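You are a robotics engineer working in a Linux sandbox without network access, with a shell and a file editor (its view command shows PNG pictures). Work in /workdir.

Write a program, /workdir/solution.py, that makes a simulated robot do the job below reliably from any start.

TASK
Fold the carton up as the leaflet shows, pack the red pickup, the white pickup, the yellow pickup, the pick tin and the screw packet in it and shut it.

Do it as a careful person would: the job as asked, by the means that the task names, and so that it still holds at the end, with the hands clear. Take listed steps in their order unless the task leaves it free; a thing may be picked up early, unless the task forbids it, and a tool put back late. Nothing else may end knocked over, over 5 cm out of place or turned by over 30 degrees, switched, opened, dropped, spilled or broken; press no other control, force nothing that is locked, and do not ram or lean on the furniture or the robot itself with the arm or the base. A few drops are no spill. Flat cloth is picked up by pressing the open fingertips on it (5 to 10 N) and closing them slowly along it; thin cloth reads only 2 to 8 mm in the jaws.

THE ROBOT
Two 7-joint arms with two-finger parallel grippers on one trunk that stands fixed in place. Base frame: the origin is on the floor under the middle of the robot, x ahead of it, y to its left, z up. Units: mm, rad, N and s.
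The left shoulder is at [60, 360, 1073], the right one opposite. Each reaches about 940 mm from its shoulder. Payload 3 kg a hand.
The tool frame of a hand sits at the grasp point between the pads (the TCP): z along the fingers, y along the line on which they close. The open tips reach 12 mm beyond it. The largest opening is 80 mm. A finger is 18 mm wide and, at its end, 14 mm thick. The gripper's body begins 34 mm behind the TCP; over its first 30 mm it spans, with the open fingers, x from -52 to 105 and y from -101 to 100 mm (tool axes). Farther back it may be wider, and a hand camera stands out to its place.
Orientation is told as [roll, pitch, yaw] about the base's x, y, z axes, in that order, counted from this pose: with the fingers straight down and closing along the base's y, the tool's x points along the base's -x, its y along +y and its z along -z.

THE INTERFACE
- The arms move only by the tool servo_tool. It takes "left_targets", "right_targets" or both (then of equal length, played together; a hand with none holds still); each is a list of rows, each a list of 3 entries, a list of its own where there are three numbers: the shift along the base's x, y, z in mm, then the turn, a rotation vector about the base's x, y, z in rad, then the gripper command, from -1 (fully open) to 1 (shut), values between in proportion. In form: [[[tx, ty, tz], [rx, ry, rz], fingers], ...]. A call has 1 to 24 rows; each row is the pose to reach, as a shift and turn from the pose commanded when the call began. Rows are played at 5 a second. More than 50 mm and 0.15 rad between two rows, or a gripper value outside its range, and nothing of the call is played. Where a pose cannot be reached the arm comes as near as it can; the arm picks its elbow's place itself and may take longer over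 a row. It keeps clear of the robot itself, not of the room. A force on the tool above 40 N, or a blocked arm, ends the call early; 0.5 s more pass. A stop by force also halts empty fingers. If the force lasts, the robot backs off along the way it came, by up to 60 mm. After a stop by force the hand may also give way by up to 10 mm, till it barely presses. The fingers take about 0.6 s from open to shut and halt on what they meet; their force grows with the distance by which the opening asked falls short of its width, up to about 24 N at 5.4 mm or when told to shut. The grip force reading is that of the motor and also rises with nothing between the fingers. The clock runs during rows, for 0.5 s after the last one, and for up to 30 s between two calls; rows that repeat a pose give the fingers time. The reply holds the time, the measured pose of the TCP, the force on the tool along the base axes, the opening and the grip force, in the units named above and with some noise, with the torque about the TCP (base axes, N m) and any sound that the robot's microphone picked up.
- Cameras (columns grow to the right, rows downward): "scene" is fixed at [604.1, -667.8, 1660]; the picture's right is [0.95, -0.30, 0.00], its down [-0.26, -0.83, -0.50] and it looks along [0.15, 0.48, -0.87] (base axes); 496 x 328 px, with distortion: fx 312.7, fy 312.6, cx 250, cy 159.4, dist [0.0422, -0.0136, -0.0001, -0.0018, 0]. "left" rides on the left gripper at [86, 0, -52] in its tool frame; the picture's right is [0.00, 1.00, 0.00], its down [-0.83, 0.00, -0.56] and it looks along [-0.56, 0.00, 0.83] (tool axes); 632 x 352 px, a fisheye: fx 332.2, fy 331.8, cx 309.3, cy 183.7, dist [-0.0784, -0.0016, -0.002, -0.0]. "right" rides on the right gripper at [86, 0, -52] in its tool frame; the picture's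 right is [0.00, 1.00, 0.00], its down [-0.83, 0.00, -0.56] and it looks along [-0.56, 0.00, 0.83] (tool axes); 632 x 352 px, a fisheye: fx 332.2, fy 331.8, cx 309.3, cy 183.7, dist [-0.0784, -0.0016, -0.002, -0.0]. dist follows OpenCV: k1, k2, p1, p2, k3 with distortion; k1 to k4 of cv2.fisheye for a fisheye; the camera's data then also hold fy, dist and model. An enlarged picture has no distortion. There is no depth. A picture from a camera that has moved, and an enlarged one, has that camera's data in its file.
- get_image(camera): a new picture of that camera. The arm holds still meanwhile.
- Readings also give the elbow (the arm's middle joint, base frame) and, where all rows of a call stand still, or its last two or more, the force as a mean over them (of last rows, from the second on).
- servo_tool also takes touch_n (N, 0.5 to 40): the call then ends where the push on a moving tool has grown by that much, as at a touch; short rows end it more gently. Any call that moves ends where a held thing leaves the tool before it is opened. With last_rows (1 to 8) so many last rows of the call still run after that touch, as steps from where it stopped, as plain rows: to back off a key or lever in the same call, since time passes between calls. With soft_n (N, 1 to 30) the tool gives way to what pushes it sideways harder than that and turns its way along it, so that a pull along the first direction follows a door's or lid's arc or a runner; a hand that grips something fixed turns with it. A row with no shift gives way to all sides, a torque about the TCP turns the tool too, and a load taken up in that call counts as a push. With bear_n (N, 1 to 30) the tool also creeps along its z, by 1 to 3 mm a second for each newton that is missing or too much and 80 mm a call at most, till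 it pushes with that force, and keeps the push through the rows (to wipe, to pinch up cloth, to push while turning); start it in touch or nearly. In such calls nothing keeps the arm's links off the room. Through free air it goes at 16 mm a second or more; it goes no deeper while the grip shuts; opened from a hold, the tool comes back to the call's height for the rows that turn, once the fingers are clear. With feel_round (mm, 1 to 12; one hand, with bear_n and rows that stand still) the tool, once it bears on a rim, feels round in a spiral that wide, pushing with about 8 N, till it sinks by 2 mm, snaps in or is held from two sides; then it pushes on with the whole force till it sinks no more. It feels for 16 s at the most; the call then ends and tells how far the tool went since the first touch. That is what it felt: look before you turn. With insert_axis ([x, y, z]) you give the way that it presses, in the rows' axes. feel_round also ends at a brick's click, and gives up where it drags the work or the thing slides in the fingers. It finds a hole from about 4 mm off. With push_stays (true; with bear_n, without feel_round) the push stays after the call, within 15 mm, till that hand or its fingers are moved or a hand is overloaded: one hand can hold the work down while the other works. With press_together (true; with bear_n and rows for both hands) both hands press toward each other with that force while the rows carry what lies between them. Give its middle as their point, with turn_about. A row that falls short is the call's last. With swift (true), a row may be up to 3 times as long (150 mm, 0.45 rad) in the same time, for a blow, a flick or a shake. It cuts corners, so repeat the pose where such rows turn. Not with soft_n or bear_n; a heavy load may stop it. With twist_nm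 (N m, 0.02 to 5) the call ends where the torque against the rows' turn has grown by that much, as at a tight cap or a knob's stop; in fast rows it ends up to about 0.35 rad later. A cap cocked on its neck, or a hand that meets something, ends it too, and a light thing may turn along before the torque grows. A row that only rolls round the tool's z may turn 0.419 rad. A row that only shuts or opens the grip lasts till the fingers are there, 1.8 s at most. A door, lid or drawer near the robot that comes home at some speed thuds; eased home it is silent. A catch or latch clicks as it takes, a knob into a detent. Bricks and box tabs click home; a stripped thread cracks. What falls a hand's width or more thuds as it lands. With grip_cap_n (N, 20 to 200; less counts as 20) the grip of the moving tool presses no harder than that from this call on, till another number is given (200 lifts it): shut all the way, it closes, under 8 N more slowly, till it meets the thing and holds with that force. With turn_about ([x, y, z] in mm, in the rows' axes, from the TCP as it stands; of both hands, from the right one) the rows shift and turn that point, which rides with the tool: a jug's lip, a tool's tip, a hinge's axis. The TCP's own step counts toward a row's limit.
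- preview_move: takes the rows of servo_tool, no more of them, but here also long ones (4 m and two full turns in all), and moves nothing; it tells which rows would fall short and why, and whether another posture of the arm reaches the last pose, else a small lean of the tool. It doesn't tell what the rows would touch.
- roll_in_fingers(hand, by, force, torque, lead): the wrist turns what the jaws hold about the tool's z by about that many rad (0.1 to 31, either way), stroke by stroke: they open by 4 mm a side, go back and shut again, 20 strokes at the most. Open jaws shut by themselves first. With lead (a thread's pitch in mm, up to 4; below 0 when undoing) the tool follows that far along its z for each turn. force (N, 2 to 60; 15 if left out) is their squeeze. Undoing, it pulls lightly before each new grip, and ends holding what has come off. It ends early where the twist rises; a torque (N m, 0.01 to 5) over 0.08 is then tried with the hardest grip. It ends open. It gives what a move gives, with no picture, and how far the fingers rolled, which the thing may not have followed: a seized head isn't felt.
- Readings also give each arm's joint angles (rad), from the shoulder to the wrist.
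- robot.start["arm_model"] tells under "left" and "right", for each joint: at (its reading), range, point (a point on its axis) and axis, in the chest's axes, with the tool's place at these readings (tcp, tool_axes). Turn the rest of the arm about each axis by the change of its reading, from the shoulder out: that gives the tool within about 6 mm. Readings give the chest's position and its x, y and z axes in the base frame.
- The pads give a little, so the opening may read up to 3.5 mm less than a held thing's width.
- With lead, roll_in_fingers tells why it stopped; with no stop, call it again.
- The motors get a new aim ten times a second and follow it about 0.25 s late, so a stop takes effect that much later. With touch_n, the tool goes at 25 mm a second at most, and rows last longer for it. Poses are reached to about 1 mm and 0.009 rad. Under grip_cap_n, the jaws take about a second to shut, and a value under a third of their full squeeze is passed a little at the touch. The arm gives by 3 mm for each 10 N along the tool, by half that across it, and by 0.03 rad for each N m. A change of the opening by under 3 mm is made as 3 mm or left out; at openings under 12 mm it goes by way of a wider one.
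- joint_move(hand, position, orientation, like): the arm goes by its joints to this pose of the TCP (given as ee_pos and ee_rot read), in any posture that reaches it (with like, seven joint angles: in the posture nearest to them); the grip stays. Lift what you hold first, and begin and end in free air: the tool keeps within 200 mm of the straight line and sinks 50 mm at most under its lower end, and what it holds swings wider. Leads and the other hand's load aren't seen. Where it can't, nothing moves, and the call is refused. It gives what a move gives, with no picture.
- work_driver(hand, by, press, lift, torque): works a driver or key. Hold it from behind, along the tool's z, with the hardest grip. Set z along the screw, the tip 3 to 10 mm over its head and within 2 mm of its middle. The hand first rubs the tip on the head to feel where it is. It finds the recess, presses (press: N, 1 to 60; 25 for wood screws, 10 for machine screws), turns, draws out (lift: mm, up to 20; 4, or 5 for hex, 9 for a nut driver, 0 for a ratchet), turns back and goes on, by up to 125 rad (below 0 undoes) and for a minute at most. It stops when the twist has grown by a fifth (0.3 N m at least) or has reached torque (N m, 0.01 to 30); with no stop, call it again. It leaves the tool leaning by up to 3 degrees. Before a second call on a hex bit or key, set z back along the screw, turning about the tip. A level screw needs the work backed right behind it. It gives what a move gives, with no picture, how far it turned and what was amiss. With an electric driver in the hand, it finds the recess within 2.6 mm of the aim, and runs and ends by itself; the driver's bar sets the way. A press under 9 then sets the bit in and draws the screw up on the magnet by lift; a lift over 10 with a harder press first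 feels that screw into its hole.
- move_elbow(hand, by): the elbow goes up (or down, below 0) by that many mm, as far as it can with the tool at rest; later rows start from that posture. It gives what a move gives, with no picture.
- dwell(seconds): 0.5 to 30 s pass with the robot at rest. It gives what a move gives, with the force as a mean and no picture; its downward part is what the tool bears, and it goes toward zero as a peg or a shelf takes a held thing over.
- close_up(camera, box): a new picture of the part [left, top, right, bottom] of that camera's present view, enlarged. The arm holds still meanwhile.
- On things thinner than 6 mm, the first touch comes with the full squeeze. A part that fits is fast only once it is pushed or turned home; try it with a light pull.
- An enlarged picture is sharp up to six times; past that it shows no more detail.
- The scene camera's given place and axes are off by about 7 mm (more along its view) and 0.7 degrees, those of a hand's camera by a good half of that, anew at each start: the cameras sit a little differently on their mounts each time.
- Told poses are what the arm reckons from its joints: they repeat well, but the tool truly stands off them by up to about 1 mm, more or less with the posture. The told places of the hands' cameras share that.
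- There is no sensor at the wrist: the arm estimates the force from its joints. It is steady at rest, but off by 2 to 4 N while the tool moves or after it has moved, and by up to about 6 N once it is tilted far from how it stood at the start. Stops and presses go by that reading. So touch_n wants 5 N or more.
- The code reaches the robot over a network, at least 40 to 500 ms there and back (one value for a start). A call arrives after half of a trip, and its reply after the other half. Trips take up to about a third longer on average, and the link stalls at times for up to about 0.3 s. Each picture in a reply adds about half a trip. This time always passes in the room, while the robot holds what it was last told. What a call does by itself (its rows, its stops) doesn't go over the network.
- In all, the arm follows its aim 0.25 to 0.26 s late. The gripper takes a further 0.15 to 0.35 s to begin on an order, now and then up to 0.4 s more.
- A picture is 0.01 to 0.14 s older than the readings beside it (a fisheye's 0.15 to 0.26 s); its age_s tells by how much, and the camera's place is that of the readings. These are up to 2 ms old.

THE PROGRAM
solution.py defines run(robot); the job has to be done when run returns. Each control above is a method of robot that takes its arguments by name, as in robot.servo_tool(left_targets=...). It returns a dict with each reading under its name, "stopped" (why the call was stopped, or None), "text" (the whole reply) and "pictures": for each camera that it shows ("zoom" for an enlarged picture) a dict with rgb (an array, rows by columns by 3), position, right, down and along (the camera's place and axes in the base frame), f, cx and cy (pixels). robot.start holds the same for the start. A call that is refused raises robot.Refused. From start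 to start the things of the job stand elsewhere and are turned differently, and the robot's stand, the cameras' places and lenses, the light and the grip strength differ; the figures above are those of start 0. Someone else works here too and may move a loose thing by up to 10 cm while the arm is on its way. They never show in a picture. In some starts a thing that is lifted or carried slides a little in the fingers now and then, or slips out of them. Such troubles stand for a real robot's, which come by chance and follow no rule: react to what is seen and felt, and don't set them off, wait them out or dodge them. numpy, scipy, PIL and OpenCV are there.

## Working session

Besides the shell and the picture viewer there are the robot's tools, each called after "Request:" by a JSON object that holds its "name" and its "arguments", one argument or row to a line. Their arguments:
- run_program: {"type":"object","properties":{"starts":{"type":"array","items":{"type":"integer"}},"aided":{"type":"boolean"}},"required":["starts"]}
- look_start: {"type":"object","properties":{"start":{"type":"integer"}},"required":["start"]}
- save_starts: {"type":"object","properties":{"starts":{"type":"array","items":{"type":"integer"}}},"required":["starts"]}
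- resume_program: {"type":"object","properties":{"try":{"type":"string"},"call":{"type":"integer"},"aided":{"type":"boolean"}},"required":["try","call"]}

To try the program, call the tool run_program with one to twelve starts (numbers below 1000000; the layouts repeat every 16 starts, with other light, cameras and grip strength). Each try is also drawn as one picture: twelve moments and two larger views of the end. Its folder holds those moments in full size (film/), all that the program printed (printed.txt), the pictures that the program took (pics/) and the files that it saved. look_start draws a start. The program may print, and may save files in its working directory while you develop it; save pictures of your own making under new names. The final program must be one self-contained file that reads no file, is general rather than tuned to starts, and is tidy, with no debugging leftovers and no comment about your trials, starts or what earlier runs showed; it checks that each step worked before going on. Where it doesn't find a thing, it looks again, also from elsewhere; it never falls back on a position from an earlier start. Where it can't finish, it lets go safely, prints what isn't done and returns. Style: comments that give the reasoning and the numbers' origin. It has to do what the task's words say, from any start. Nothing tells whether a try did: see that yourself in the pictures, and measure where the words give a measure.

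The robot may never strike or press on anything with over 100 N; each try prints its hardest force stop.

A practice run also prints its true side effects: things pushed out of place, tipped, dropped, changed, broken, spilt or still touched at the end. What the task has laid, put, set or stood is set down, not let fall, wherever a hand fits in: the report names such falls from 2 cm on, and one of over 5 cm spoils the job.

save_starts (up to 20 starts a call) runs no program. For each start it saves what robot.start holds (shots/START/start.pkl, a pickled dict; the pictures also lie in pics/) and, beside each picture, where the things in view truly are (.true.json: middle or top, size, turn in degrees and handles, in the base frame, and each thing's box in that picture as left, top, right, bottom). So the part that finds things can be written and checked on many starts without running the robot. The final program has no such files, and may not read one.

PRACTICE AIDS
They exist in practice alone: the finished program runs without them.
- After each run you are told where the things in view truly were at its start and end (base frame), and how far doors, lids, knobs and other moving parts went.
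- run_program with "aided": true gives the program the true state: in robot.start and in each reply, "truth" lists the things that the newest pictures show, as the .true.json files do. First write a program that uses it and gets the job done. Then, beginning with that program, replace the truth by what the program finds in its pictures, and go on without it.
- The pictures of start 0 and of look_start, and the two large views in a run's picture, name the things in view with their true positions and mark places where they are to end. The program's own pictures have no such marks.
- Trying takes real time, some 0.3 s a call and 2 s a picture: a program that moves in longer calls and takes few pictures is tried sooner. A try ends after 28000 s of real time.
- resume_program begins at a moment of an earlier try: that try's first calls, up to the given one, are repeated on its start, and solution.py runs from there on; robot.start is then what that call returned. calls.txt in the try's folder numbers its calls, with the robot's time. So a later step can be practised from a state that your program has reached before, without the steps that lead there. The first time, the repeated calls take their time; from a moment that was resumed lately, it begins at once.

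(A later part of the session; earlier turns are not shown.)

```bash
cd /workdir; cat src/g_lid.py src/x_try.py
```

```text
def along(angle):
    """The way out along the back wall, lid or flap at this elevation, in the carton frame."""
    return vec(0, -cos(angle), sin(angle))


class LidFolder(TrayFolder):
    """Steps 7 and 8 of the leaflet. The left hand holds the tray by its front wall, and the right one folds."""

    # High on the wall, so that the hand's body clears the things beyond it when the tray is tilted.
    PINCH, PINCH_AXES = (0, 83.5, 44), pointing(0, -8)

    def on_lid(self, back, lid, s, x=0, inside=0):
        """The point s along the lid and so far off its middle plane, with the back wall and the lid at these angles."""
        return self.carton.place(*(vec(x, -HALF, CARD / 2) + WALL * along(back) + s * along(back + lid)
                                   + inside * along(back + lid + 90)))

    def holds_tray(self):
        return self.hands.opening[LEFT] == 0 and 3 < self.hands.width(LEFT) < 13      # three layers of card

    def slide_tray(self, yaw):
        """Wholly onto the table, and as near to the things as there is room for at this turn."""
        goal = self.laid_at(98, min(self.room - 105 - HALF * abs(sin(yaw)), -130), yaw)
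        self.hands.go(LEFT, to(goal.place(*self.PINCH), goal.axes @ self.PINCH_AXES, mm=15, deg=3))
        self.carton = goal

    def take_tray(self):
        if self.holds_tray():
            return
        self.hands.set_elbow(RIGHT, 0.1)
        self.observe(LEFT, *self.LOOKS[LEFT], {'back': (0, 60)})
        tcp = self.carton.place(*self.PINCH)
        self.hands.travel(LEFT, tcp + UP * 35, self.carton.axes @ self.PINCH_AXES, 34, self.height(110))
        self.hands.go(LEFT, to(tcp, mm=12), to(opening=0, wait=0.8))
        if not self.holds_tray():
            raise Trouble('the front wall is not in the fingers')
        self.slide_tray(0)

    def lid_part_stands(self, crease, least, yaw=0, x=0, lowest=-2):
        """Look down on the lid from above x, with the tray turned so that the mat shows behind the part."""
        self.take_tray()
        self.slide_tray(yaw)
        self.observe(RIGHT, (x, -190, 270), (90, 0, 20), {'back': (-2, 60)} | {crease: (lowest, 104)}, over=220)
        return self.carton[crease] > least

    # -- step 7: the back wall

    def pinch_ear(self, s):
        """Squeeze a back ear against its side. One that stood short of square would jam the back wall."""
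        axes = self.axes(90, 0, -18)
        crease = self.carton.place(s * HALF, BACK_EAR, 22)
        straight, inward = -self.carton.axes[:, 1], -s * self.carton.axes[:, 0]

        def pose(angle, gap=0):
            touch = 36 * swing(straight, inward, angle) + (CARD / 2 + gap) * swing(straight, inward, angle - 90)
            inner = touch @ inward - np.interp(angle, (80, 100), (FINGER, 0))       # the inner finger's pad
            outer = -CARD / 2 - np.interp(angle, (100, 125), (12, 0))
            tip = crease + straight * (touch @ straight + 8) + inward * (inner + outer) / 2
            return tip - axes[:, 2] * TIP, axes, inner - outer

        now = min(self.carton['back ear', s] - 10, 68)
        tcp, _, opening = pose(now, 6)
        self.hands.travel(RIGHT, tcp - axes[:, 2] * 45, axes, opening, self.height(120))
        self.hands.go(RIGHT, to(tcp, mm=15), *[to(*pose(a), mm=6) for a in np.linspace(now, 125, 9)],
                      *[to(*pose(a), mm=4) for a in np.linspace(125, 162, 5)[1:]], to(wait=3),
                      *[to(*pose(a), mm=8) for a in np.linspace(162, 80, 7)[1:]], to(pose(80)[0] - axes[:, 2] * 60))
        self.carton['back ear', s] = 93

    def raise_back(self, _):
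        """Tilt the tray, so that a finger gets under the flap's end; then swing the back wall up by it."""
        axes = self.axes(90, 0, -45)
        tip = axes @ vec(-HALF_FINGER, 0, TIP)
        edge, across = self.carton.place(0, HALF + CARD / 2, 0), self.carton.axes[:, 0]
        held, held_axes = self.hands.tcp[LEFT], self.hands.axes[LEFT]

        def tilted(angle):
            tilt = turn(-across * angle)
            return to(edge + tilt @ (held - edge), tilt @ held_axes, deg=2.3)

        def under(back, lid, s=183):
            return to(self.on_lid(back, lid, s, 20, -CARD / 2) - tip, mm=12)

        self.hands.travel(RIGHT, self.carton.place(20, -370, 50) - tip, axes, 0, self.height(150))
        self.hands.go(LEFT, *[tilted(a) for a in (5, 10, 15, 20)])
        self.report('tilt', RIGHT, ('back', 'lid', 'flap'))
        self.hands.go(RIGHT, to(self.carton.place(20, -305, 70) - tip, mm=20),
                      to(self.carton.place(20, -296, 98) - tip, mm=10))
        self.report('under', RIGHT, ('back', 'lid', 'flap'))
        self.hands.together({LEFT: [tilted(a) for a in (15, 10, 5, 0)],
                             RIGHT: [to(self.hands.tcp[RIGHT] + (under(24, 3)[0] - self.hands.tcp[RIGHT]) * k / 4)
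                                     for k in (1, 2, 3, 4)]})
        self.report('level', RIGHT, ('back', 'lid', 'flap'))
        self.hands.go(RIGHT, *[under(a, 3 + a / 9) for a in np.linspace(32, 88, 8)], to(wait=3))
        self.report('up', RIGHT, ('back', 'lid', 'flap'))
        self.hands.go(RIGHT, *[under(a, 3) for a in np.linspace(88, 26, 8)], to(under(26, 3)[0] - axes[:, 2] * 60))
        self.carton['back'] = 36

    def fold_back(self):
        def square(ear):
            self.take_tray()
            self.observe(RIGHT, *self.LOOKS[RIGHT], {ear: (56, 110)})
            return self.carton[ear] > 88

        for s in (NEAR, FAR):
            self.achieve('squaring a back ear', lambda: square(('back ear', s)), lambda _: self.pinch_ear(s))
        self.achieve('raising the back wall', lambda: self.lid_part_stands('back', 22), self.raise_back)

    # -- step 8: the wings and the flap

    def twist_wing(self, s):
        """Take a wing by its corner, from the lid's free end, and turn it up as far as the hand's body lets it."""
        back, lid = self.carton['back'], self.carton['lid']
        ahead, inside = (self.carton.axes @ along(back + lid + a) for a in (0, 90))

        def pose(angle):
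            out = swing(s * self.carton.axes[:, 0], inside, angle)
            z, x = -swing(ahead, out, 25), -s * swing(out, -ahead, 25)
            return self.on_lid(back, lid, 135, s * 82) + 33 * out, np.array([x, np.cross(z, x), z]).T

        now = self.carton['wing', s]
        tcp, axes = pose(now)
        self.hands.travel(RIGHT, tcp - axes[:, 2] * 55, axes, 50, self.height(240))
        self.hands.go(RIGHT, to(tcp, mm=15), to(opening=0, wait=0.8))
        self.report('grip', RIGHT, ('back', 'lid', ('wing', s)))
        self.hands.go(RIGHT, *[to(*pose(a), deg=6) for a in np.linspace(now, 110, 11)[1:]], to(wait=2))
        self.report('turned', RIGHT, ('back', 'lid', ('wing', s)))
        tcp, axes = pose(58)
        self.hands.go(RIGHT, *[to(*pose(a), deg=6) for a in np.linspace(110, 58, 6)[1:]], to(opening=24, wait=0.6),
                      to(tcp - axes[:, 2] * 60, mm=20))
        self.carton['wing', s] = 58

    def press_wing(self, s):
        """One finger pins the lid to the table, and the hand turns about it till the other has laid the wing over."""
        span = OPEN + FINGER        # from the outer edge of the one fingertip to the inner edge of the other

        def pose(angle, back=0, lid=0, push=0, gap=0):
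            reach = np.interp(angle, (60, 100, 150, 170), (31, 32, 34, 42))
            x = 82 + reach * cos(angle) + CARD / 2 * sin(angle) + gap + np.interp(angle, (50, 108), (9, 0)) - 25
            z = reach * sin(angle) - CARD / 2 * cos(angle) - CARD / 2 + push * 0.1
            y = unit(vec(s * x, math.sqrt(max(span ** 2 - x ** 2 - z ** 2, 20 ** 2)), z)) * -s
            level = unit(np.cross(UP, y))
            x_axis = swing(level, np.cross(y, level), 6)
            axes = self.carton.axes @ turn(-EX * (back + lid)) @ np.array([x_axis, y, np.cross(x_axis, y)]).T
            pin = self.on_lid(back, lid, 154, s * 25, CARD / 2 - push * GIVE)
            return pin - axes @ vec(-HALF_FINGER, s * (OPEN / 2 + FINGER), TIP), axes

        now, back, lid = max(self.carton['wing', s], 52), self.carton['back'], self.carton['lid']
        tcp, axes = pose(now, back, lid, gap=4)
        self.hands.travel(RIGHT, tcp - axes[:, 2] * 50, axes, OPEN, self.height(240))
        self.hands.go(RIGHT, *[to(*pose(now, back * k, lid * k, gap=4), mm=12) for k in np.linspace(1, 0.05, 7)],
                      to(*pose(now, push=16, gap=4), mm=2))
        self.report('pinned', RIGHT, ('back', 'lid', ('wing', s)))
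        for part in ((now, 90), (90, 120), (120, 150), (150, 170)):
            self.hands.go(RIGHT, *[to(*pose(a, push=16), mm=4, deg=3) for a in np.linspace(*part, 4)])
            self.report(part[1], RIGHT, ('back', 'lid', ('wing', s)))
        self.hands.go(RIGHT, to(wait=3), *[to(*pose(a, push=16), deg=5) for a in np.linspace(170, 80, 8)],
                      *[to(*pose(80, a), mm=12) for a in np.linspace(0, 12, 3)])
        self.hands.go(RIGHT, to(self.hands.tcp[RIGHT] - self.hands.axes[RIGHT][:, 2] * 55))
        self.carton.update({('wing', s): 96, 'back': 2})

    def bend_flap(self, _):
        """Take the flap and bend it. It is left short of square, so that it rubs in the box and holds the lid shut."""
        def pose(back, lid, flap):
            tcp = self.on_lid(back, lid, LID, 25) + self.carton.axes @ along(back + lid + flap) * 34
            return tcp, self.axes(0, 0, back + lid + flap - 90)

        now = vec(*(self.carton[name] for name in ('back', 'lid', 'flap')))
        tcp, axes = pose(*now)
        self.hands.travel(RIGHT, tcp - axes[:, 2] * 55, axes, 50, self.height(240))
        self.hands.go(RIGHT, to(tcp, mm=15), to(opening=0, wait=0.8))
        self.report('grip', RIGHT, ('back', 'lid', 'flap'))
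        # The lid comes down a little meanwhile, or the wrist would lean into the left hand.
        bent, rest = vec(24, 0, 104), vec(36, 0, 56)
        self.hands.go(RIGHT, *[to(*pose(*k), mm=12) for k in np.linspace(now, bent, 13)], to(wait=3))
        self.report('bent', RIGHT, ('back', 'lid', 'flap'))
        tcp, axes = pose(*rest)
        self.hands.go(RIGHT, *[to(*pose(*k), mm=12) for k in np.linspace(bent, rest, 9)], to(opening=24, wait=0.6),
                      to(tcp - axes[:, 2] * 50, mm=20))
        self.carton.update(back=34, flap=56)

    def start_wings(self):
        for s, yaw in ((FAR, -22), (NEAR, 20)):     # turned, the far wing comes within reach
            self.achieve('starting a wing', lambda: self.lid_part_stands(('wing', s), 48, yaw, 50 * s),
                         lambda _: self.twist_wing(s))

    def fold_wings(self):
        for s, yaw in ((NEAR, 20), (FAR, 0)):
            self.achieve('folding a wing in', lambda: self.lid_part_stands(('wing', s), 89, yaw, -20 * s, 40),
                         lambda _: self.press_wing(s))

    def fold_flap(self):
        self.achieve('raising the back wall again', lambda: self.lid_part_stands('back', 22), self.raise_back)
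        self.achieve('bending the flap', lambda: self.lid_part_stands('flap', 45), self.bend_flap)


class Try(Closer):
    def peek(self, v, share):
        t = true_carton(self.spy); c = self.carton
        pickle.dump(dict(pic=v.picture, mount=v.mount, mat=self.mat[RIGHT], prior=dict(self.carton), true=t and dict(t)), open(f'peek_{self.spy.n}.pkl', 'wb'))
        self.report(f'peek{self.spy.n} q{share:.2f} back {c["back"]:.0f} lid {c["lid"]:.0f} /', RIGHT, K)
```

```bash
cd /workdir; cat src/h_pack.py src/i_shut.py
```

```text
# ---------------------------------------------------------------- the things to pack

class Thing:
    """Its hues (None: white), the size of its top, and where and with which tool angles it is set in the tray."""

    def __init__(self, name, hues, length, width, slot, angles=(-90, 0, 0)):
        self.name, self.hues, self.length, self.width = name, hues, length, width
        self.slot, self.angles = slot, angles
        self.round = length == width

    def patterns(self, patch, yaw):
        """Weights that average a top view over its top, and over a rim round that, when it is turned by yaw."""
        x, y, _ = np.moveaxis(abs(patch @ turn(UP * yaw)), -1, 0)
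        past_end, past_side = x - self.length / 2, y - self.width / 2
        beyond = np.hypot(x, y) - self.width / 2 if self.round else np.maximum(past_end, past_side)
        rim = (beyond > 3) & (beyond < 12)
        # The ends weigh as much as the sides, so that a long strip such as the table's border doesn't match.
        top, ends, sides = (np.float32(part / part.sum()) for part in (beyond < 0, rim & (past_end > past_side),
                                                                       rim & (past_end <= past_side)))
        return top, (ends + sides) / 2


# The slots leave a finger's room beside each thing, and keep clear of where the wings and the flap come down.
# The tin's is the farthest from the left shoulder, so there the hand leans toward that.
THINGS = [Thing('red pickup', (-14, 17), 70, 17.5, (-45, 22)),
          Thing('white pickup', None, 70, 17.5, (-5, 22)),
          Thing('yellow pickup', (32, 72), 70, 17.5, (35, 22)),
          Thing('pick tin', (162, 198), 47, 47, (25, -50), (-50, -9, 11)),
          Thing('screw packet', (244, 295), 52, 36, (-40, -49))]
THING_HEIGHT = 16.5
BOARD = 9.0                     # the board that they lie on is this thick
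MAT_TINT = (-0.05, -0.035)      # as it reads when white things read white


def find_thing(view, thing, middle, reach):
    """Look for a thing up to `reach` round this point, at its height. Returns its place and turn, or None."""
    step, half = 1.5, 51
    patch = table_grid((-half, half + 1), (-half, half + 1), 0, step)
    grid = table_grid((-reach - half, reach + half), (-reach - half, reach + half), 0, step) + middle
    pixels = view.project(grid)
    seen = sample(view.valid, pixels) > 0.99
    if not seen.any():
        return None
    tint = np.clip(sample(view.tint, pixels) + MAT_TINT, -0.9, 0.9)
    balanced = np.insert((1 + tint) / (1 - tint), 1, 1, -1) * (sample(view.rgb[..., 1], pixels) * seen)[..., None]
    hue, saturation, _ = cv2.split(cv2.cvtColor(np.float32(balanced), cv2.COLOR_RGB2HSV))
    pale = (saturation < 0.22) & (balanced.min(2) > 1.3 * np.median(balanced.min(2)[seen]))     # print, poles, glare
    if thing.hues is None:
        colours = [pale]
    else:       # yellow differs from card only in being stronger, so it is also looked for at a higher saturation
        fits = (hue - thing.hues[0]) % 360 < thing.hues[1] - thing.hues[0]
        colours = [fits & (saturation > least) for least in (0.17, 0.45)]
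    best, found = 0.6, None
    for yaw in [-90] if thing.round else range(-180, 0, 3):
        top, rim = thing.patterns(patch, yaw)
        for colour in colours:
            scores = (cv2.matchTemplate(np.float32(colour | pale), top - 1.5 * rim, cv2.TM_CCORR)
                      * np.minimum(cv2.matchTemplate(np.float32(colour), top, cv2.TM_CCORR) / 0.3, 1))
            _, score, _, (column, row) = cv2.minMaxLoc(cv2.GaussianBlur(scores, (0, 0), 1))
            if score > best:
                best, found = score, (grid[row + len(patch) // 2, column + len(patch) // 2], yaw)
    global LAST; LAST = best
    return found


def reach_of(place):
    return np.linalg.norm((place - SHOULDER[LEFT])[:2])


class Packer(LidFolder):
    """Step 9 of the leaflet, with the left hand."""

    UPRIGHT_REACH = 792     # the arm's model gives 800 with the fingers straight down, and 886 at a lean of 40
    GRIP_AT = 4.5           # the fingertips stay this far over a thing's foot, so that the palm clears the walls

    def __init__(self, robot):
        super().__init__(robot)
        self.seen_at = {}       # thing -> its place and turn

    def look_for(self, things):
        """Look over the table from above, part by part, till these things are found."""
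        for thing in things:
            self.seen_at.pop(thing, None)
        for x, y in ((190, 170), (190, 20), (130, -130), (190, 320), (300, 170), (80, 120)):
            view = self.view_from(LEFT, self.front.place(x, y, 230), self.front.axes @ pointing(-90, 0, -15))
            for thing in things:
                found = thing not in self.seen_at and find_thing(view, thing, self.front.place(x, y - 40, 20), 230)
                if found:
                    self.seen_at[thing] = found
            if all(thing in self.seen_at for thing in things):
                return

    def sight(self, thing):
        """Look at a thing from right above. It may have been moved since it was last seen, or have been dropped."""
        for _ in range(4):
            if thing not in self.seen_at:
                self.look_for([thing])
            if thing not in self.seen_at:
                break
            place, yaw = self.seen_at.pop(thing)
            beyond = max(reach_of(place) - self.UPRIGHT_REACH, 0)
            over = place - unit((place - SHOULDER[LEFT]) * (1, 1, 0)) * beyond + UP * 80
            found = find_thing(self.view_from(LEFT, over, pointing(yaw), over=90), thing, place, 90)
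            if found:
                self.seen_at[thing] = found
                if np.linalg.norm(found[0] - place) < 25 and abs(wrap(found[1] - yaw, 180)) < 30:
                    return found
        raise Trouble('it was not found')

    def in_tray(self, place):
        return (place - self.carton.place(0, 0, 0)) @ self.carton.axes

    def lies_packed(self, thing):
        """In the tray, and clear of where the wings (|x| over 75) and the flap (y over 72) come down?"""
        place, yaw = self.sight(thing)
        middle = self.in_tray(place)
        extent = abs(turn(UP * (yaw - self.carton['yaw']) * (not thing.round))) @ vec(thing.length, thing.width, 0) / 2
        self.note(thing, middle)
        return abs(middle[0]) + extent[0] < 76 and -88 < middle[1] - extent[1] and middle[1] + extent[1] < 70

    def pull_nearer(self, thing, attempt):
        """Hook two leaning fingers behind a thing that is too far off to grip, and slide it nearer."""
        place, yaw = self.seen_at[thing]
        x, y, _ = place - SHOULDER[LEFT]
        heading = bearing = math.degrees(math.atan2(y, x))
        if thing.round:         # cradled between the fingers, which then needn't reach right round it
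            behind, opening = 10, thing.width - 5
        else:
            quarters = round((bearing - yaw) / 90)
            heading = yaw + 90 * quarters
            behind, opening = (thing.width / 2, 20) if quarters % 2 else (thing.length / 2, 0)
        way = swing(EX, EY, heading)
        axes = pointing(heading - 180, *(way[:2] * -40))
        # Catching just its top 6 mm saves reach; every other time go deeper, in case it lies beside the board.
        depth = 13 if attempt % 2 else 6
        start = (vec(*place[:2], self.height(BOARD + THING_HEIGHT - depth)) + way * (behind + depth * 0.85 + 5)
                 - leading(axes, -UP, opening))
        pull = (reach_of(place) - self.UPRIGHT_REACH + 12) / cos(heading - bearing)
        self.hands.travel(LEFT, start + UP * 14 - way * 6, axes, opening, self.height(70))
        self.hands.go(LEFT, to(start + UP * 9, mm=4), to(start, mm=2), to(start - way * 10, mm=3),
                      to(start - way * (pull + 5), mm=6), to(start - way * pull + UP * 3, mm=3),
                      to(start - way * pull + UP * 50, mm=15))
        self.seen_at[thing] = place - way * pull, yaw

    def feel_down(self, slow_from):
        """Lower the left hand till it touches, gently from that height of its tips on. Returns their height."""
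        (x, y, _), tips = self.hands.tcp[LEFT], leading(self.hands.axes[LEFT], -UP)[2]
        legs = [to(vec(x, y, self.height(z) - tips), mm=mm) for z, mm in ((slow_from, 5), (-6, 2))
                if self.height(z) - tips < self.hands.tcp[LEFT][2]]
        self.hands.go(LEFT, *legs, touch_n=7)
        return self.hands.tcp[LEFT][2] + tips - self.height(0)

    def holds(self, thing):
        return thing.width - 5 < self.hands.width(LEFT) < thing.width + 5

    def set_down(self, thing):
        self.feel_down(CARD + self.GRIP_AT + 12)
        self.report('down', LEFT, ())
        self.loaded.clear()
        self.hands.go(LEFT, to(opening=self.hands.width(LEFT) + 9, wait=0.8),
                      to(self.hands.tcp[LEFT] + UP * 20, mm=8), to(self.hands.tcp[LEFT] + UP * 70, mm=25))

    def carry_in(self, thing):
        place, yaw = self.seen_at[thing]
        axes = turn(UP * (yaw - thing.angles[0])) @ pointing(*thing.angles)
        self.hands.travel(LEFT, vec(*place[:2], self.height(BOARD + THING_HEIGHT + TIP + 8)), axes, thing.width + 20,
                          self.height(90))
        foot = self.feel_down(BOARD + 8)
        self.report(f'foot {foot:.1f}', LEFT, ())
        if foot > BOARD + 5 + THING_HEIGHT / 3:
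            raise Trouble('a finger came down on something')
        taken = self.hands.tcp[LEFT] + UP * self.GRIP_AT
        self.hands.go(LEFT, to(taken, mm=3), to(opening=0, wait=1))
        if not self.holds(thing):
            raise Trouble('it is not in the fingers')
        self.loaded.add(LEFT)
        self.hands.go(LEFT, to(taken + UP * 26, mm=8))
        try:
            # It stays low as long as it can, so that it wouldn't fall far. The tray is looked at once more on the way.
            walls = WALL + CARD + 9 + self.GRIP_AT + TIP
            if self.in_tray(place)[1] > 150:
                self.hands.go(LEFT, to(self.carton.place(0, 150, taken[2] + 26 - self.height(0)), self.axes(-90), mm=25))
            self.observe(LEFT, (0, 150, walls), (-90, 0, 0), over=walls)
            self.hands.go(LEFT, to(self.carton.place(*thing.slot, walls), self.axes(*thing.angles), mm=25))
        except Trouble:
            self.hands.travel(LEFT, taken + UP * 26, axes, 0, self.height(walls))
            self.set_down(thing)
            raise
        if not self.holds(thing):
            self.loaded.clear()
            del self.seen_at[thing]
            raise Trouble('it slipped out of the fingers')
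        self.set_down(thing)
        self.seen_at[thing] = self.carton.place(*thing.slot, 20), wrap(self.carton['yaw'], 180) - 90

    def note(self, thing, middle):
        pass

    def fetch(self, thing, attempt):
        if reach_of(self.seen_at[thing][0]) > self.UPRIGHT_REACH + 5:
            self.pull_nearer(thing, attempt)
        else:
            self.carry_in(thing)

    def pack(self):
        self.take_tray()
        self.slide_tray(0)
        self.park(RIGHT)
        self.hands.go(LEFT, to(opening=30, wait=0.6), to(self.hands.tcp[LEFT] + UP * 60, mm=15))
        self.observe(LEFT, *self.LOOKS[LEFT], {'back': (0, 60)})
        self.look_for(THINGS)
        # The nearest first: that clears the way for those that have to be pulled.
        for thing in sorted(THINGS, key=lambda t: reach_of(self.seen_at[t][0]) if t in self.seen_at else np.inf):
            self.achieve(f'packing the {thing.name}', lambda: self.lies_packed(thing),
                         lambda attempt: self.fetch(thing, attempt), tries=7)


class Closer(Packer):
    """The last steps of the leaflet: the lid comes over, its wings go inside the sides and its flap inside the front.

    `gape` is how far the lid still stands off level.
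    """

    FORK = 76           # the right hand's opening; it never changes in touch with the lid, which would walk the box

    def against_lid(self, back, lid, s, x, yaw, lean):
        """The right hand with the tip of one finger on the lid's outer face."""
        axes, inside = self.axes(yaw, 0, lean), self.carton.axes @ along(back + lid + 90)
        corners = np.array([axes @ vec(i, self.FORK / 2 + j, TIP) for i in (-HALF_FINGER, HALF_FINGER)
                            for j in (0, FINGER)])
        touching = corners.mean(0) + inside * ((corners @ inside).max() - corners.mean(0) @ inside)
        return self.on_lid(back, lid, s, x, -CARD / 2) - touching, axes, self.FORK

    def astride(self, gape, gap=1.5):
        """The right hand with one finger on the lid, and one as a stop behind the back wall, `gap` from it.

        The first keeps to one spot of the lid, since it would drag the box along sooner than slide.
        """
        spot = self.on_lid(90, 90 - gape, 70, 0, -CARD / 2)
        span = self.in_tray(spot)[1] + HALF + CARD / 2 + gap
        axes = self.axes(0, 0, -math.degrees(math.acos(span / self.FORK)))
        return spot - axes @ vec(0, self.FORK / 2, TIP), axes, self.FORK

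    def against_flap(self, gape, flap, r, push):
        """The left hand with its fingertips on the flap's outer face, r from its crease."""
        axes, way = self.axes(-90, 0, 20), 180 - gape + flap
        tip = self.on_lid(88, 92 - gape, LID) + self.carton.axes @ (r * along(way) - CARD / 2 * along(way + 90) - EY * push)
        return tip - axes @ vec(-HALF_FINGER, 0, TIP), axes, OPEN

    def gape(self):
        return 180 - self.carton['back'] - self.carton['lid']

    def bring_lid_over(self):
        """The left hand bears on the front wall's outer edge meanwhile, so that the box neither slides nor tips."""
        axes = self.axes(-90, 0, 28)
        tcp = self.carton.place(0, HALF, WALL + CARD) - axes[:, 2] * TIP
        self.hands.travel(LEFT, tcp + UP * 12, axes, OPEN, self.height(110))
        if not self.hands.go(LEFT, to(tcp - UP * 12, mm=1.5), touch_n=6):
            raise Trouble('the front wall was not felt')
        self.hands.go(LEFT, to(self.hands.tcp[LEFT] - UP * 5, mm=2))
        self.report('steady', LEFT, K)
        # Both fingers raise the lid near its end. Then the hand turns about one of them, which slides down the lid
        # till the other is behind the back wall.
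        back, lid = self.carton['back'] - 4, self.carton['lid']
        tcp, axes, _ = self.against_lid(back, lid, 142, -45, 90, -48)
        self.hands.travel(RIGHT, tcp - axes[:, 2] * 50, axes, self.FORK, self.height(260))
        self.hands.go(RIGHT, to(tcp, mm=15), *[to(*self.against_lid(*k, 142, -45, 90, -48), mm=12)
                                               for k in np.linspace((back, lid), (88, 22), 7)])
        self.report('raised', RIGHT, K)
        self.hands.go(RIGHT, *[to(*self.against_lid(88, 22 + 4 * t, 142, -45 * (1 - t), 90 * (1 - t), -48), mm=12)
                               for t in np.linspace(0, 1, 7)],
                      *[to(*self.against_lid(89, 26 + 14 * t, 142 - 72 * t, 0, 0, -48 - 3 * t), mm=8)
                        for t in np.linspace(0, 1, 5)], to(*self.astride(47), mm=2.5, deg=2.3))
        self.report('47', RIGHT, K)
        self.lift_off(LEFT, 8)
        self.hands.go(LEFT, to(self.carton.place(0, 150, 90), self.axes(-90, 0, 20)))

    def tuck_flap(self):
        """With the lid low, the left hand bends the flap past square, and follows it down behind the front wall."""
        self.hands.go(RIGHT, *[to(*self.astride(gape), mm=3, deg=2.3) for gape in (40, 34, 28, 22)])
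        self.report('22', RIGHT, K)
        self.hands.travel(LEFT, *self.against_flap(22, 56, 32, -20), self.height(90))
        self.hands.go(LEFT, *[to(*self.against_flap(22, flap, 32, push), mm=3)
                              for flap, push in ((56, 0), (72, 2), (88, 4), (103, 6))])
        self.report('bent', LEFT, K)
        stages = (17, 101, 33), (13, 98, 24), (10, 92, 17)
        self.hands.together({RIGHT: [to(*self.astride(gape - 1.5), mm=2, deg=1.7) for gape, *_ in stages],
                             LEFT: [to(*self.against_flap(*k, 6), mm=2) for k in stages]})
        self.report('in', RIGHT, K)
        tcp = self.hands.tcp[LEFT]
        self.hands.go(LEFT, to(tcp + self.carton.axes @ vec(0, 25, 4), mm=3), to(tcp + self.carton.axes @ vec(0, 75, 24)))
        self.report('left off', RIGHT, K)

    def close_lid(self, _):
        gape = self.gape()
        if gape > 50:
            self.bring_lid_over()
        else:       # it has stuck part way
            tcp, axes, _ = self.astride(gape + 6, 3)
            self.hands.travel(RIGHT, tcp - axes[:, 2] * 40, axes, self.FORK, self.height(200))
            self.hands.go(RIGHT, to(tcp, mm=5))
        if gape > 11:       # under that, the flap's end is below the wall's top
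            self.tuck_flap()
        self.hands.go(RIGHT, *[to(*self.astride(*k), mm=2, deg=1.7) for k in ((4, 1.5), (0, 2), (-2.5, 3))], to(wait=1))
        self.report('home', RIGHT, K)
        tcp = self.hands.tcp[RIGHT]
        self.hands.go(RIGHT, to(tcp + self.carton.axes @ vec(0, -5, 10), mm=2),
                      to(tcp + self.carton.axes @ vec(0, -15, 70), mm=10))
        self.report('off', RIGHT, K)

    def is_shut(self):
        """Seen from the side, a lid that stands off shows against the mat. It may have sprung back to any angle."""
        self.park(LEFT)
        view = self.view_from(RIGHT, self.carton.place(-70, -20, 260), self.axes(0), over=260)
        self.carton, share = max((self.interpret([view], self.carton.changed({'back': back}), {'lid': (-4, 96)}, ['back'])
                                  for back in (88, 76, 62, 48, 36)), key=lambda result: result[1])
        self.peek(view, share)
        if share < 0.5:
            raise Trouble('the carton does not look as it should')
        return self.gape() < 3.5

    def shut(self):
        self.take_tray()        # packing may have nudged it
        self.slide_tray(0)
        self.hands.go(LEFT, to(opening=30, wait=0.6), to(self.hands.tcp[LEFT] + UP * 60, mm=15))
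        self.achieve('shutting the lid', self.is_shut, self.close_lid)
        self.park(RIGHT)
K = ('back', 'lid', 'flap', ('wing', NEAR), ('wing', FAR))
```

```bash
cd /workdir; cat src/z_dev.py pr.sh mk
```

```text
# ================================================================ dev harness
import pickle, glob, copy, time
import sys,os; sys.path.insert(0,'/workdir'); import coll
QS=0; CL=12; TRACE={}
TN={'front':'front wall','top':'wall top','inner':'inner wall','back':'back wall','lid':'lid','flap':'lid flap'}
for _s,_n in((NEAR,'right'),(FAR,'left')): TN.update({('side',_s):_n+' side',('front ear',_s):_n+' front ear',('back ear',_s):_n+' back ear',('wing',_s):_n+' lid wing'})
def short(k): return k[:2].upper() if isinstance(k,str) else ''.join(w[0] for w in k[0].split()).upper()+'nf'[k[1]>0]
def qs(r): return ' '.join(h[0].upper()+'['+' '.join('%.2f'%v for v in r[h+'_joint angles'])+']' for h in(LEFT,RIGHT))
def trace(fn,step,keys): TRACE[fn]=step,[k for n in keys.split() for k in TN if short(k)==n]
class Spy:
    def __init__(s,robot): s._r=robot; s.start=robot.start; s.Refused=robot.Refused; s.n=0; s.cl=99; s.w=[]; s.truth={}; s.fresh=set(); s.eat(robot.start)
    def eat(s,r):
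        T=[t for t in r.get('truth') or [] if 'centre' in t]
        if T: s.fresh={t['name'] for t in T}
        for t in T: s.truth[t['name']]=t
        if r.get('stopped') and 'asked' not in r['stopped']: print('   STOP',r['stopped'][:110])
        for l in r.get('text','').split('\n'):
            if 'out of reach' in l or 'heard' in l or 'leant' in l: print('   NOTE',l[:170].replace('out of reach, approached as far as the arm can','short'),*([qs(r)] if 'reach' in l else []))
        if s.n and 'left_joint angles' in r:
            cl=coll.clear(np.array(r['left_joint angles']),r['left_grip_width'],np.array(r['right_joint angles']),r['right_grip_width'])
            if cl[0]<CL and abs(cl[0]-s.cl)>3: print('   near',s.n,*cl)
            s.cl=cl[0]
            w=[h for h in(LEFT,RIGHT) if abs(r[h+'_joint angles'][2])>1.1 or abs(r[h+'_joint angles'][4])>2.3]
            if w!=s.w: s.w=w; print('   wound',s.n,w,qs(r))
        return r
    def __getattr__(s,k):
        f=getattr(s._r,k)
        def g(**kw): s.n+=1; return s.eat(f(**kw))
        return g
def true_carton(spy):
    T=spy.truth
    if 'carton' not in T: return None
    c=T['carton']; d=Carton.flat(*c['centre'][:2],740,wrap(c['yaw']-180))
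    for k,n in TN.items():
        if 'carton '+n in T: d[k]=T['carton '+n].get('now',0)
    if 'carton lid' in T:
        q=d.axes.T@(vec(*T['carton lid']['centre'])-d.place(0,0,0)); e=lambda t:vec(0,-cos(t),sin(t))
        d['back']=min(np.arange(-10,100),key=lambda a:np.linalg.norm(vec(0,-86.5,1.5)+49.5*e(a)+81*e(a+d['lid'])-q))
    return d
def dev(Base):
    class Dev(Base):
        show=()
        def __init__(s,robot): s.spy=Spy(robot); s.data=[]; s.saved={}; s.seen=[]; super().__init__(s.spy); s.hook()
        def hook(s):
            H=s.hands; tg=H.together
            def together(paths,**o):
                import traceback
                w=[f.name for f in traceback.extract_stack()]; k=next((k for k in TRACE if k in w and 'travel' not in w),None)
                if not k or o: return tg(paths,**o)
                step,keys=TRACE[k]; n=len(next(iter(paths.values())))
                for i in range(0,n,step):
                    tg({h:l[i:i+step] for h,l in paths.items()}); s.report(f'{k[:5]}{min(i+step,n)}',list(paths)[-1],keys)
            H.together=together
        def report(s,tag,hand=LEFT,keys=('front','top','inner',('side',NEAR),('side',FAR),('front ear',NEAR),('front ear',FAR))):
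            t=true_carton(s.spy); f=lambda v:' '.join('%.0f'%x for x in v)
            print('  ',tag,f'e[{f(s.hands.lag(hand))}] F[{f(s.hands.force(hand))}] w{s.hands.width(hand):.0f}',*([f'{short(k)}{t[k]:.0f}' for k in keys]+['d',f([t[k]-s.carton[k] for k in('x','y','yaw')])] if t else []))
        def note(s,thing,middle):
            t=s.spy.truth.get(thing.name); p,yaw=s.seen_at[thing]
            pickle.dump(dict(pic=s.seen[-1].picture,mount=dict(s.mount[LEFT]),mat=s.mat[LEFT],truth=s.spy.truth,thing=thing.name),open('it%d.pkl'%s.spy.n,'wb'))
            print(f'  thing{s.spy.n} {thing.name} {p[0]:.0f} {p[1]:.0f} {yaw:.0f} r{reach_of(p):.0f} q{LAST:.2f} in {middle[0]:.0f} {middle[1]:.0f}',*(['err %.1f %.1f %.0f z%.0f tilt%.0f'%(p[0]-t['centre'][0],p[1]-t['centre'][1],0 if thing.round else wrap(yaw-t['yaw'],180),t['centre'][2],t['tilt'])] if t else []))
        def let_go(s):
            print('   RETRY',sys.exc_info()[1]); super().let_go()
        def view(s,hand):
            v=super().view(hand); s.seen.append(v); return v
        def observe(s,hand,point,angles,scans=(),loose=(),**o):
            prior=Carton(s.carton); s.seen=[]
            try: v=super().observe(hand,point,angles,scans,loose,**o)
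            finally:
                t=true_carton(s.spy); s.data.append(dict(hand=hand,pics=[x.picture for x in s.seen],mount=dict(s.mount[hand]),mat=s.mat[hand],prior=dict(prior),scans=dict(scans),loose=list(loose),got=dict(s.carton),true=t and dict(t),stage=s.stage))
                pickle.dump(s.data[-1],open('obs%04d.pkl'%s.spy.n,'wb')); s.data.clear()
            c=s.carton; q=fit_carton([v],c,{'x':.01},reaches=(3,))[1]
            print(f'  see{s.spy.n} {hand[0]} q{q:.2f} {c["x"]:.0f} {c["y"]:.0f} {c["yaw"]:.1f}',*(['err',*['%.1f'%(c[k]-t[k]) for k in('x','y','yaw')]] if t else []),*[f'{short(k)}{c[k]:.0f}'+(f'/{t[k]:.0f}' if t else '') for k in [*scans,*loose]],*([qs(s.hands.reading)] if QS else []))
            return v
        def state(s):
            d={k:v for k,v in s.__dict__.items() if k not in('robot','hands','spy','data','saved','seen','seen_at')}
            d={k:(('C',dict(v)) if isinstance(v,Carton) else v) for k,v in d.items()}
            return copy.deepcopy((d,s.hands.tcp,s.hands.axes,s.hands.opening,s.hands.clicks,s.spy.truth,s.spy.n))
        def key(s): r=s.hands.reading; return (r['clock'],*r['left_ee_pos'],*r['right_ee_pos'])
        def restore(s):
            k0=np.array(s.key()); ds=lambda k:np.linalg.norm((k-k0)*[.3,1,1,1,1,1,1])
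            for f in sorted(glob.glob('/workdir/runs/*/ckpt.pkl'),reverse=True):
                D=pickle.load(open(f,'rb')); k=min(D,key=ds)
                if ds(k)<1.2:
                    d,s.hands.tcp,s.hands.axes,s.hands.opening,s.hands.clicks,tr,s.spy.n=D[k]; s.spy.truth={**tr,**s.spy.truth}
                    s.__dict__.update({k:(Carton(v[1]) if isinstance(v,tuple) and v[0]=='C' else v) for k,v in d.items()}); s.pressing=s.pressing if isinstance(s.pressing,dict) else {h:(0,163,CARD) for h in s.pressing}; print('restored',f[14:-9],s.stage); return s.stage
            raise SystemExit('no checkpoint')
        def stages(s,names):
            names=names.split()
            if s.hands.reading['clock']>0: r=s.restore(); names=names[names.index(r):] if r in names[:-1] else names
            for n in names:
                s.stage=n; s.saved[s.key()]=s.state(); pickle.dump(s.saved,open('ckpt.pkl','wb')); print(f'== {n} call {s.spy.n} t{s.hands.reading["clock"]:.0f}')
                if n=='end': break
                try: getattr(s,n)()
                except Trouble as t: print('TROUBLE',t); break
                if n=='survey': print('   z %.2f'%s.carton['z'],'front %.0f %.1f'%(s.front['x'],s.front['yaw']),'room %.0f'%s.room,[round(float(v),1) for v in s.mount[RIGHT].values()])
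                if n=='calibrate_left': print('  ',[round(float(v),1) for v in s.mount[LEFT].values()])
    return Dev
#!/bin/bash
# pr.sh [from-pattern] [width] : logs of the newest run(s)
n=$(ls -d /workdir/runs/* | tail -1 | xargs basename | cut -c1-3); n=${R:-$n}
for d in /workdir/runs/${n}_start${S:-*}; do echo "## $(basename $d)"; grep -v '^[.-]*$' $d/printed.txt | sed -n "/${1:-.}/,\$p" | cut -c1-${2:-150}; done
#!/bin/bash
# mk Class "stages"
cd /workdir; cat src/[a-x]_*.py src/z_dev.py > solution.py
cat >> solution.py <<F
def run(robot):
    ${3:-pass}
    j=dev($1)(robot); j.stages("$2")
    pickle.dump(0,open('done.pkl','wb')); print('-'*2400)
F
```

```bash
cd /workdir; R=081 S=1 ./pr.sh "." 170 | grep -v wound | head -70; R=081 S=3 ./pr.sh "fold_front" 170 | grep -v wound | head -50
```

```text
## 081_start1
== survey call 0 t0
   touch e[0 0 3] F[-2 -0 4] w0 d 2 1 -0
   z 739.37 front 580 -0.3 room 4 [0.6, -0.5, 7.9, -0.1, 0.4, 0.5]
== lay_blank call 17 t38
  see20 r q0.95 737 -275 -16.1 err -1.4 -1.1 -0.1
  see25 r q0.90 693 -262 -14.1 err -1.0 -0.8 -0.1
  see30 r q0.94 636 -259 -2.1 err -1.0 -0.8 -0.1
== calibrate_left call 30 t69
   [-0.9, -1.8, 5.3, 0.0, 0.1, 0.5]
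== fold_sides call 40 t92
  see45 r q0.75 636 -257 -2.3 err -2.4 0.6 -0.3 Sf1/-0
  see51 r q0.74 632 -258 -3.0 err -1.7 0.5 -0.0 Sf25/25
  see59 r q0.89 633 -258 -2.6 err -0.9 1.0 0.4 Sf24/25
  see66 r q0.87 632 -259 -2.8 err -0.8 0.0 0.2 Sf84/82
  see74 l q0.85 632 -259 -3.4 err -0.8 -0.1 -0.4 Sn-4/0 Sf84/82
  see81 l q0.86 640 -261 -5.4 err -0.9 -1.2 -0.4 Sn84/80 Sf84/82
== fold_ears call 81 t205
  see84 l q0.91 641 -261 -5.1 err -0.1 -0.1 -0.1 FEf-4/-4 Sn82/80 Sf84/82
   NOTE left hand short: row 16 (row 16: the arm is stretched; short by 10.0 mm and 0.14 rad) L[0.46 1.40 0.53 0.49 -0.49 1.07 -2.80] R[-0.12 0.63 0.02 2.08 0.43 0.48 -2.
   RETRY a pose was out of reach
  see94 l q0.89 641 -261 -5.1 err -0.5 0.1 -0.1 FEf-4/-4 Sn82/80 Sf84/82
   NOTE left hand short: row 16 (row 16: the arm is stretched; short by 9.0 mm and 0.14 rad) L[0.51 1.40 0.37 0.46 -0.31 1.08 -2.84] R[-0.13 0.63 0.02 2.08 0.43 0.47 -1.9
   RETRY a pose was out of reach
  see104 l q0.90 641 -261 -5.1 err -0.3 -0.3 -0.1 FEf-4/-4 Sn82/80 Sf84/82
   NOTE left hand short: row 16 (row 16: the arm is stretched; short by 10.0 mm and 0.14 rad) L[0.56 1.40 0.21 0.44 -0.15 1.07 -2.87] R[-0.13 0.63 0.02 2.08 0.43 0.47 -1.
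   RETRY a pose was out of reach
  see114 l q0.90 641 -261 -5.2 err -0.4 -0.5 -0.2 FEf-4/-4 Sn82/80 Sf84/82
TROUBLE folding an ear in (a pose was out of reach)
## 081_start3
== fold_front call 135 t294
  see144 l q0.81 589 -168 -1.5 err -0.1 -0.9 -0.5 FR0/-0 TO-2/-0 IN-1/1 Sn81/81 Sf85/82
  see151 l q0.82 589 -167 -1.6 err -0.4 0.1 -0.6 FR28/31 TO5/1 IN1/1 Sn80/78 Sf84/81
   curl e[0 1 -0] F[-1 4 2] w40 FR93 TO12 IN10 Sn78 Sf80 FEn103 FEf108 d 0 -0 1
   77 e[0 -1 3] F[-2 -0 8] w40 FR93 TO27 IN13 Sn78 Sf80 FEn103 FEf108 d 0 -0 1
   66 e[0 -1 4] F[-1 -2 9] w40 FR91 TO45 IN13 Sn78 Sf80 FEn101 FEf99 d 0 -0 1
   57 e[0 -2 4] F[-1 -2 8] w40 FR86 TO65 IN14 Sn78 Sf83 FEn99 FEf96 d 0 -0 1
   49 e[0 -2 6] F[-3 -1 13] w40 FR85 TO77 IN13 Sn78 Sf86 FEn99 FEf95 d 0 -0 1
   pivot e[1 0 1] F[1 -1 4] w40 FR90 TO80 IN9 Sn87 Sf87 FEn98 FEf98 d -1 -2 1
   43 e[1 -0 5] F[-4 1 10] w40 FR91 TO88 IN13 Sn90 Sf90 FEn98 FEf98 d -1 -2 1
   35 e[1 -1 3] F[-1 -0 9] w40 FR91 TO99 IN21 Sn91 Sf91 FEn93 FEf94 d -1 -2 1
   28 e[0 -1 3] F[-1 -1 7] w33 FR91 TO99 IN33 Sn91 Sf91 FEn92 FEf93 d -1 -0 1
   22 e[0 -0 2] F[-2 1 7] w26 FR90 TO98 IN50 Sn91 Sf91 FEn91 FEf91 d -1 1 1
   14 e[-1 0 1] F[-1 -1 4] w28 FR90 TO98 IN54 Sn91 Sf91 FEn90 FEf90 d -1 2 1
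   shut e[0 -2 4] F[-3 -4 11] w19 FR89 TO86 IN78 Sn89 Sf89 FEn90 FEf90 d -1 2 -0
   rock -7 e[1 -1 3] F[-4 0 9] w13 FR90 TO70 IN104 Sn88 Sf88 FEn91 FEf91 d -1 1 -0
   rock 5 e[1 -0 3] F[-2 1 8] w9 FR90 TO69 IN111 Sn88 Sf88 FEn90 FEf90 d -1 -0 1
   press e[1 -1 12] F[-5 5 26] w9 FR90 TO70 IN110 Sn88 Sf88 FEn90 FEf90 d 0 -0 1
   press more e[2 -1 15] F[-7 4 31] w15 FR89 TO72 IN100 Sn88 Sf88 FEn90 FEf90 d 0 1 -0
  see176 l q0.71 588 -165 -2.4 err 2.8 1.1 -0.4 FR49/52 TO99/54 IN89/59
TROUBLE rolling the front wall over (it did not stay)
```

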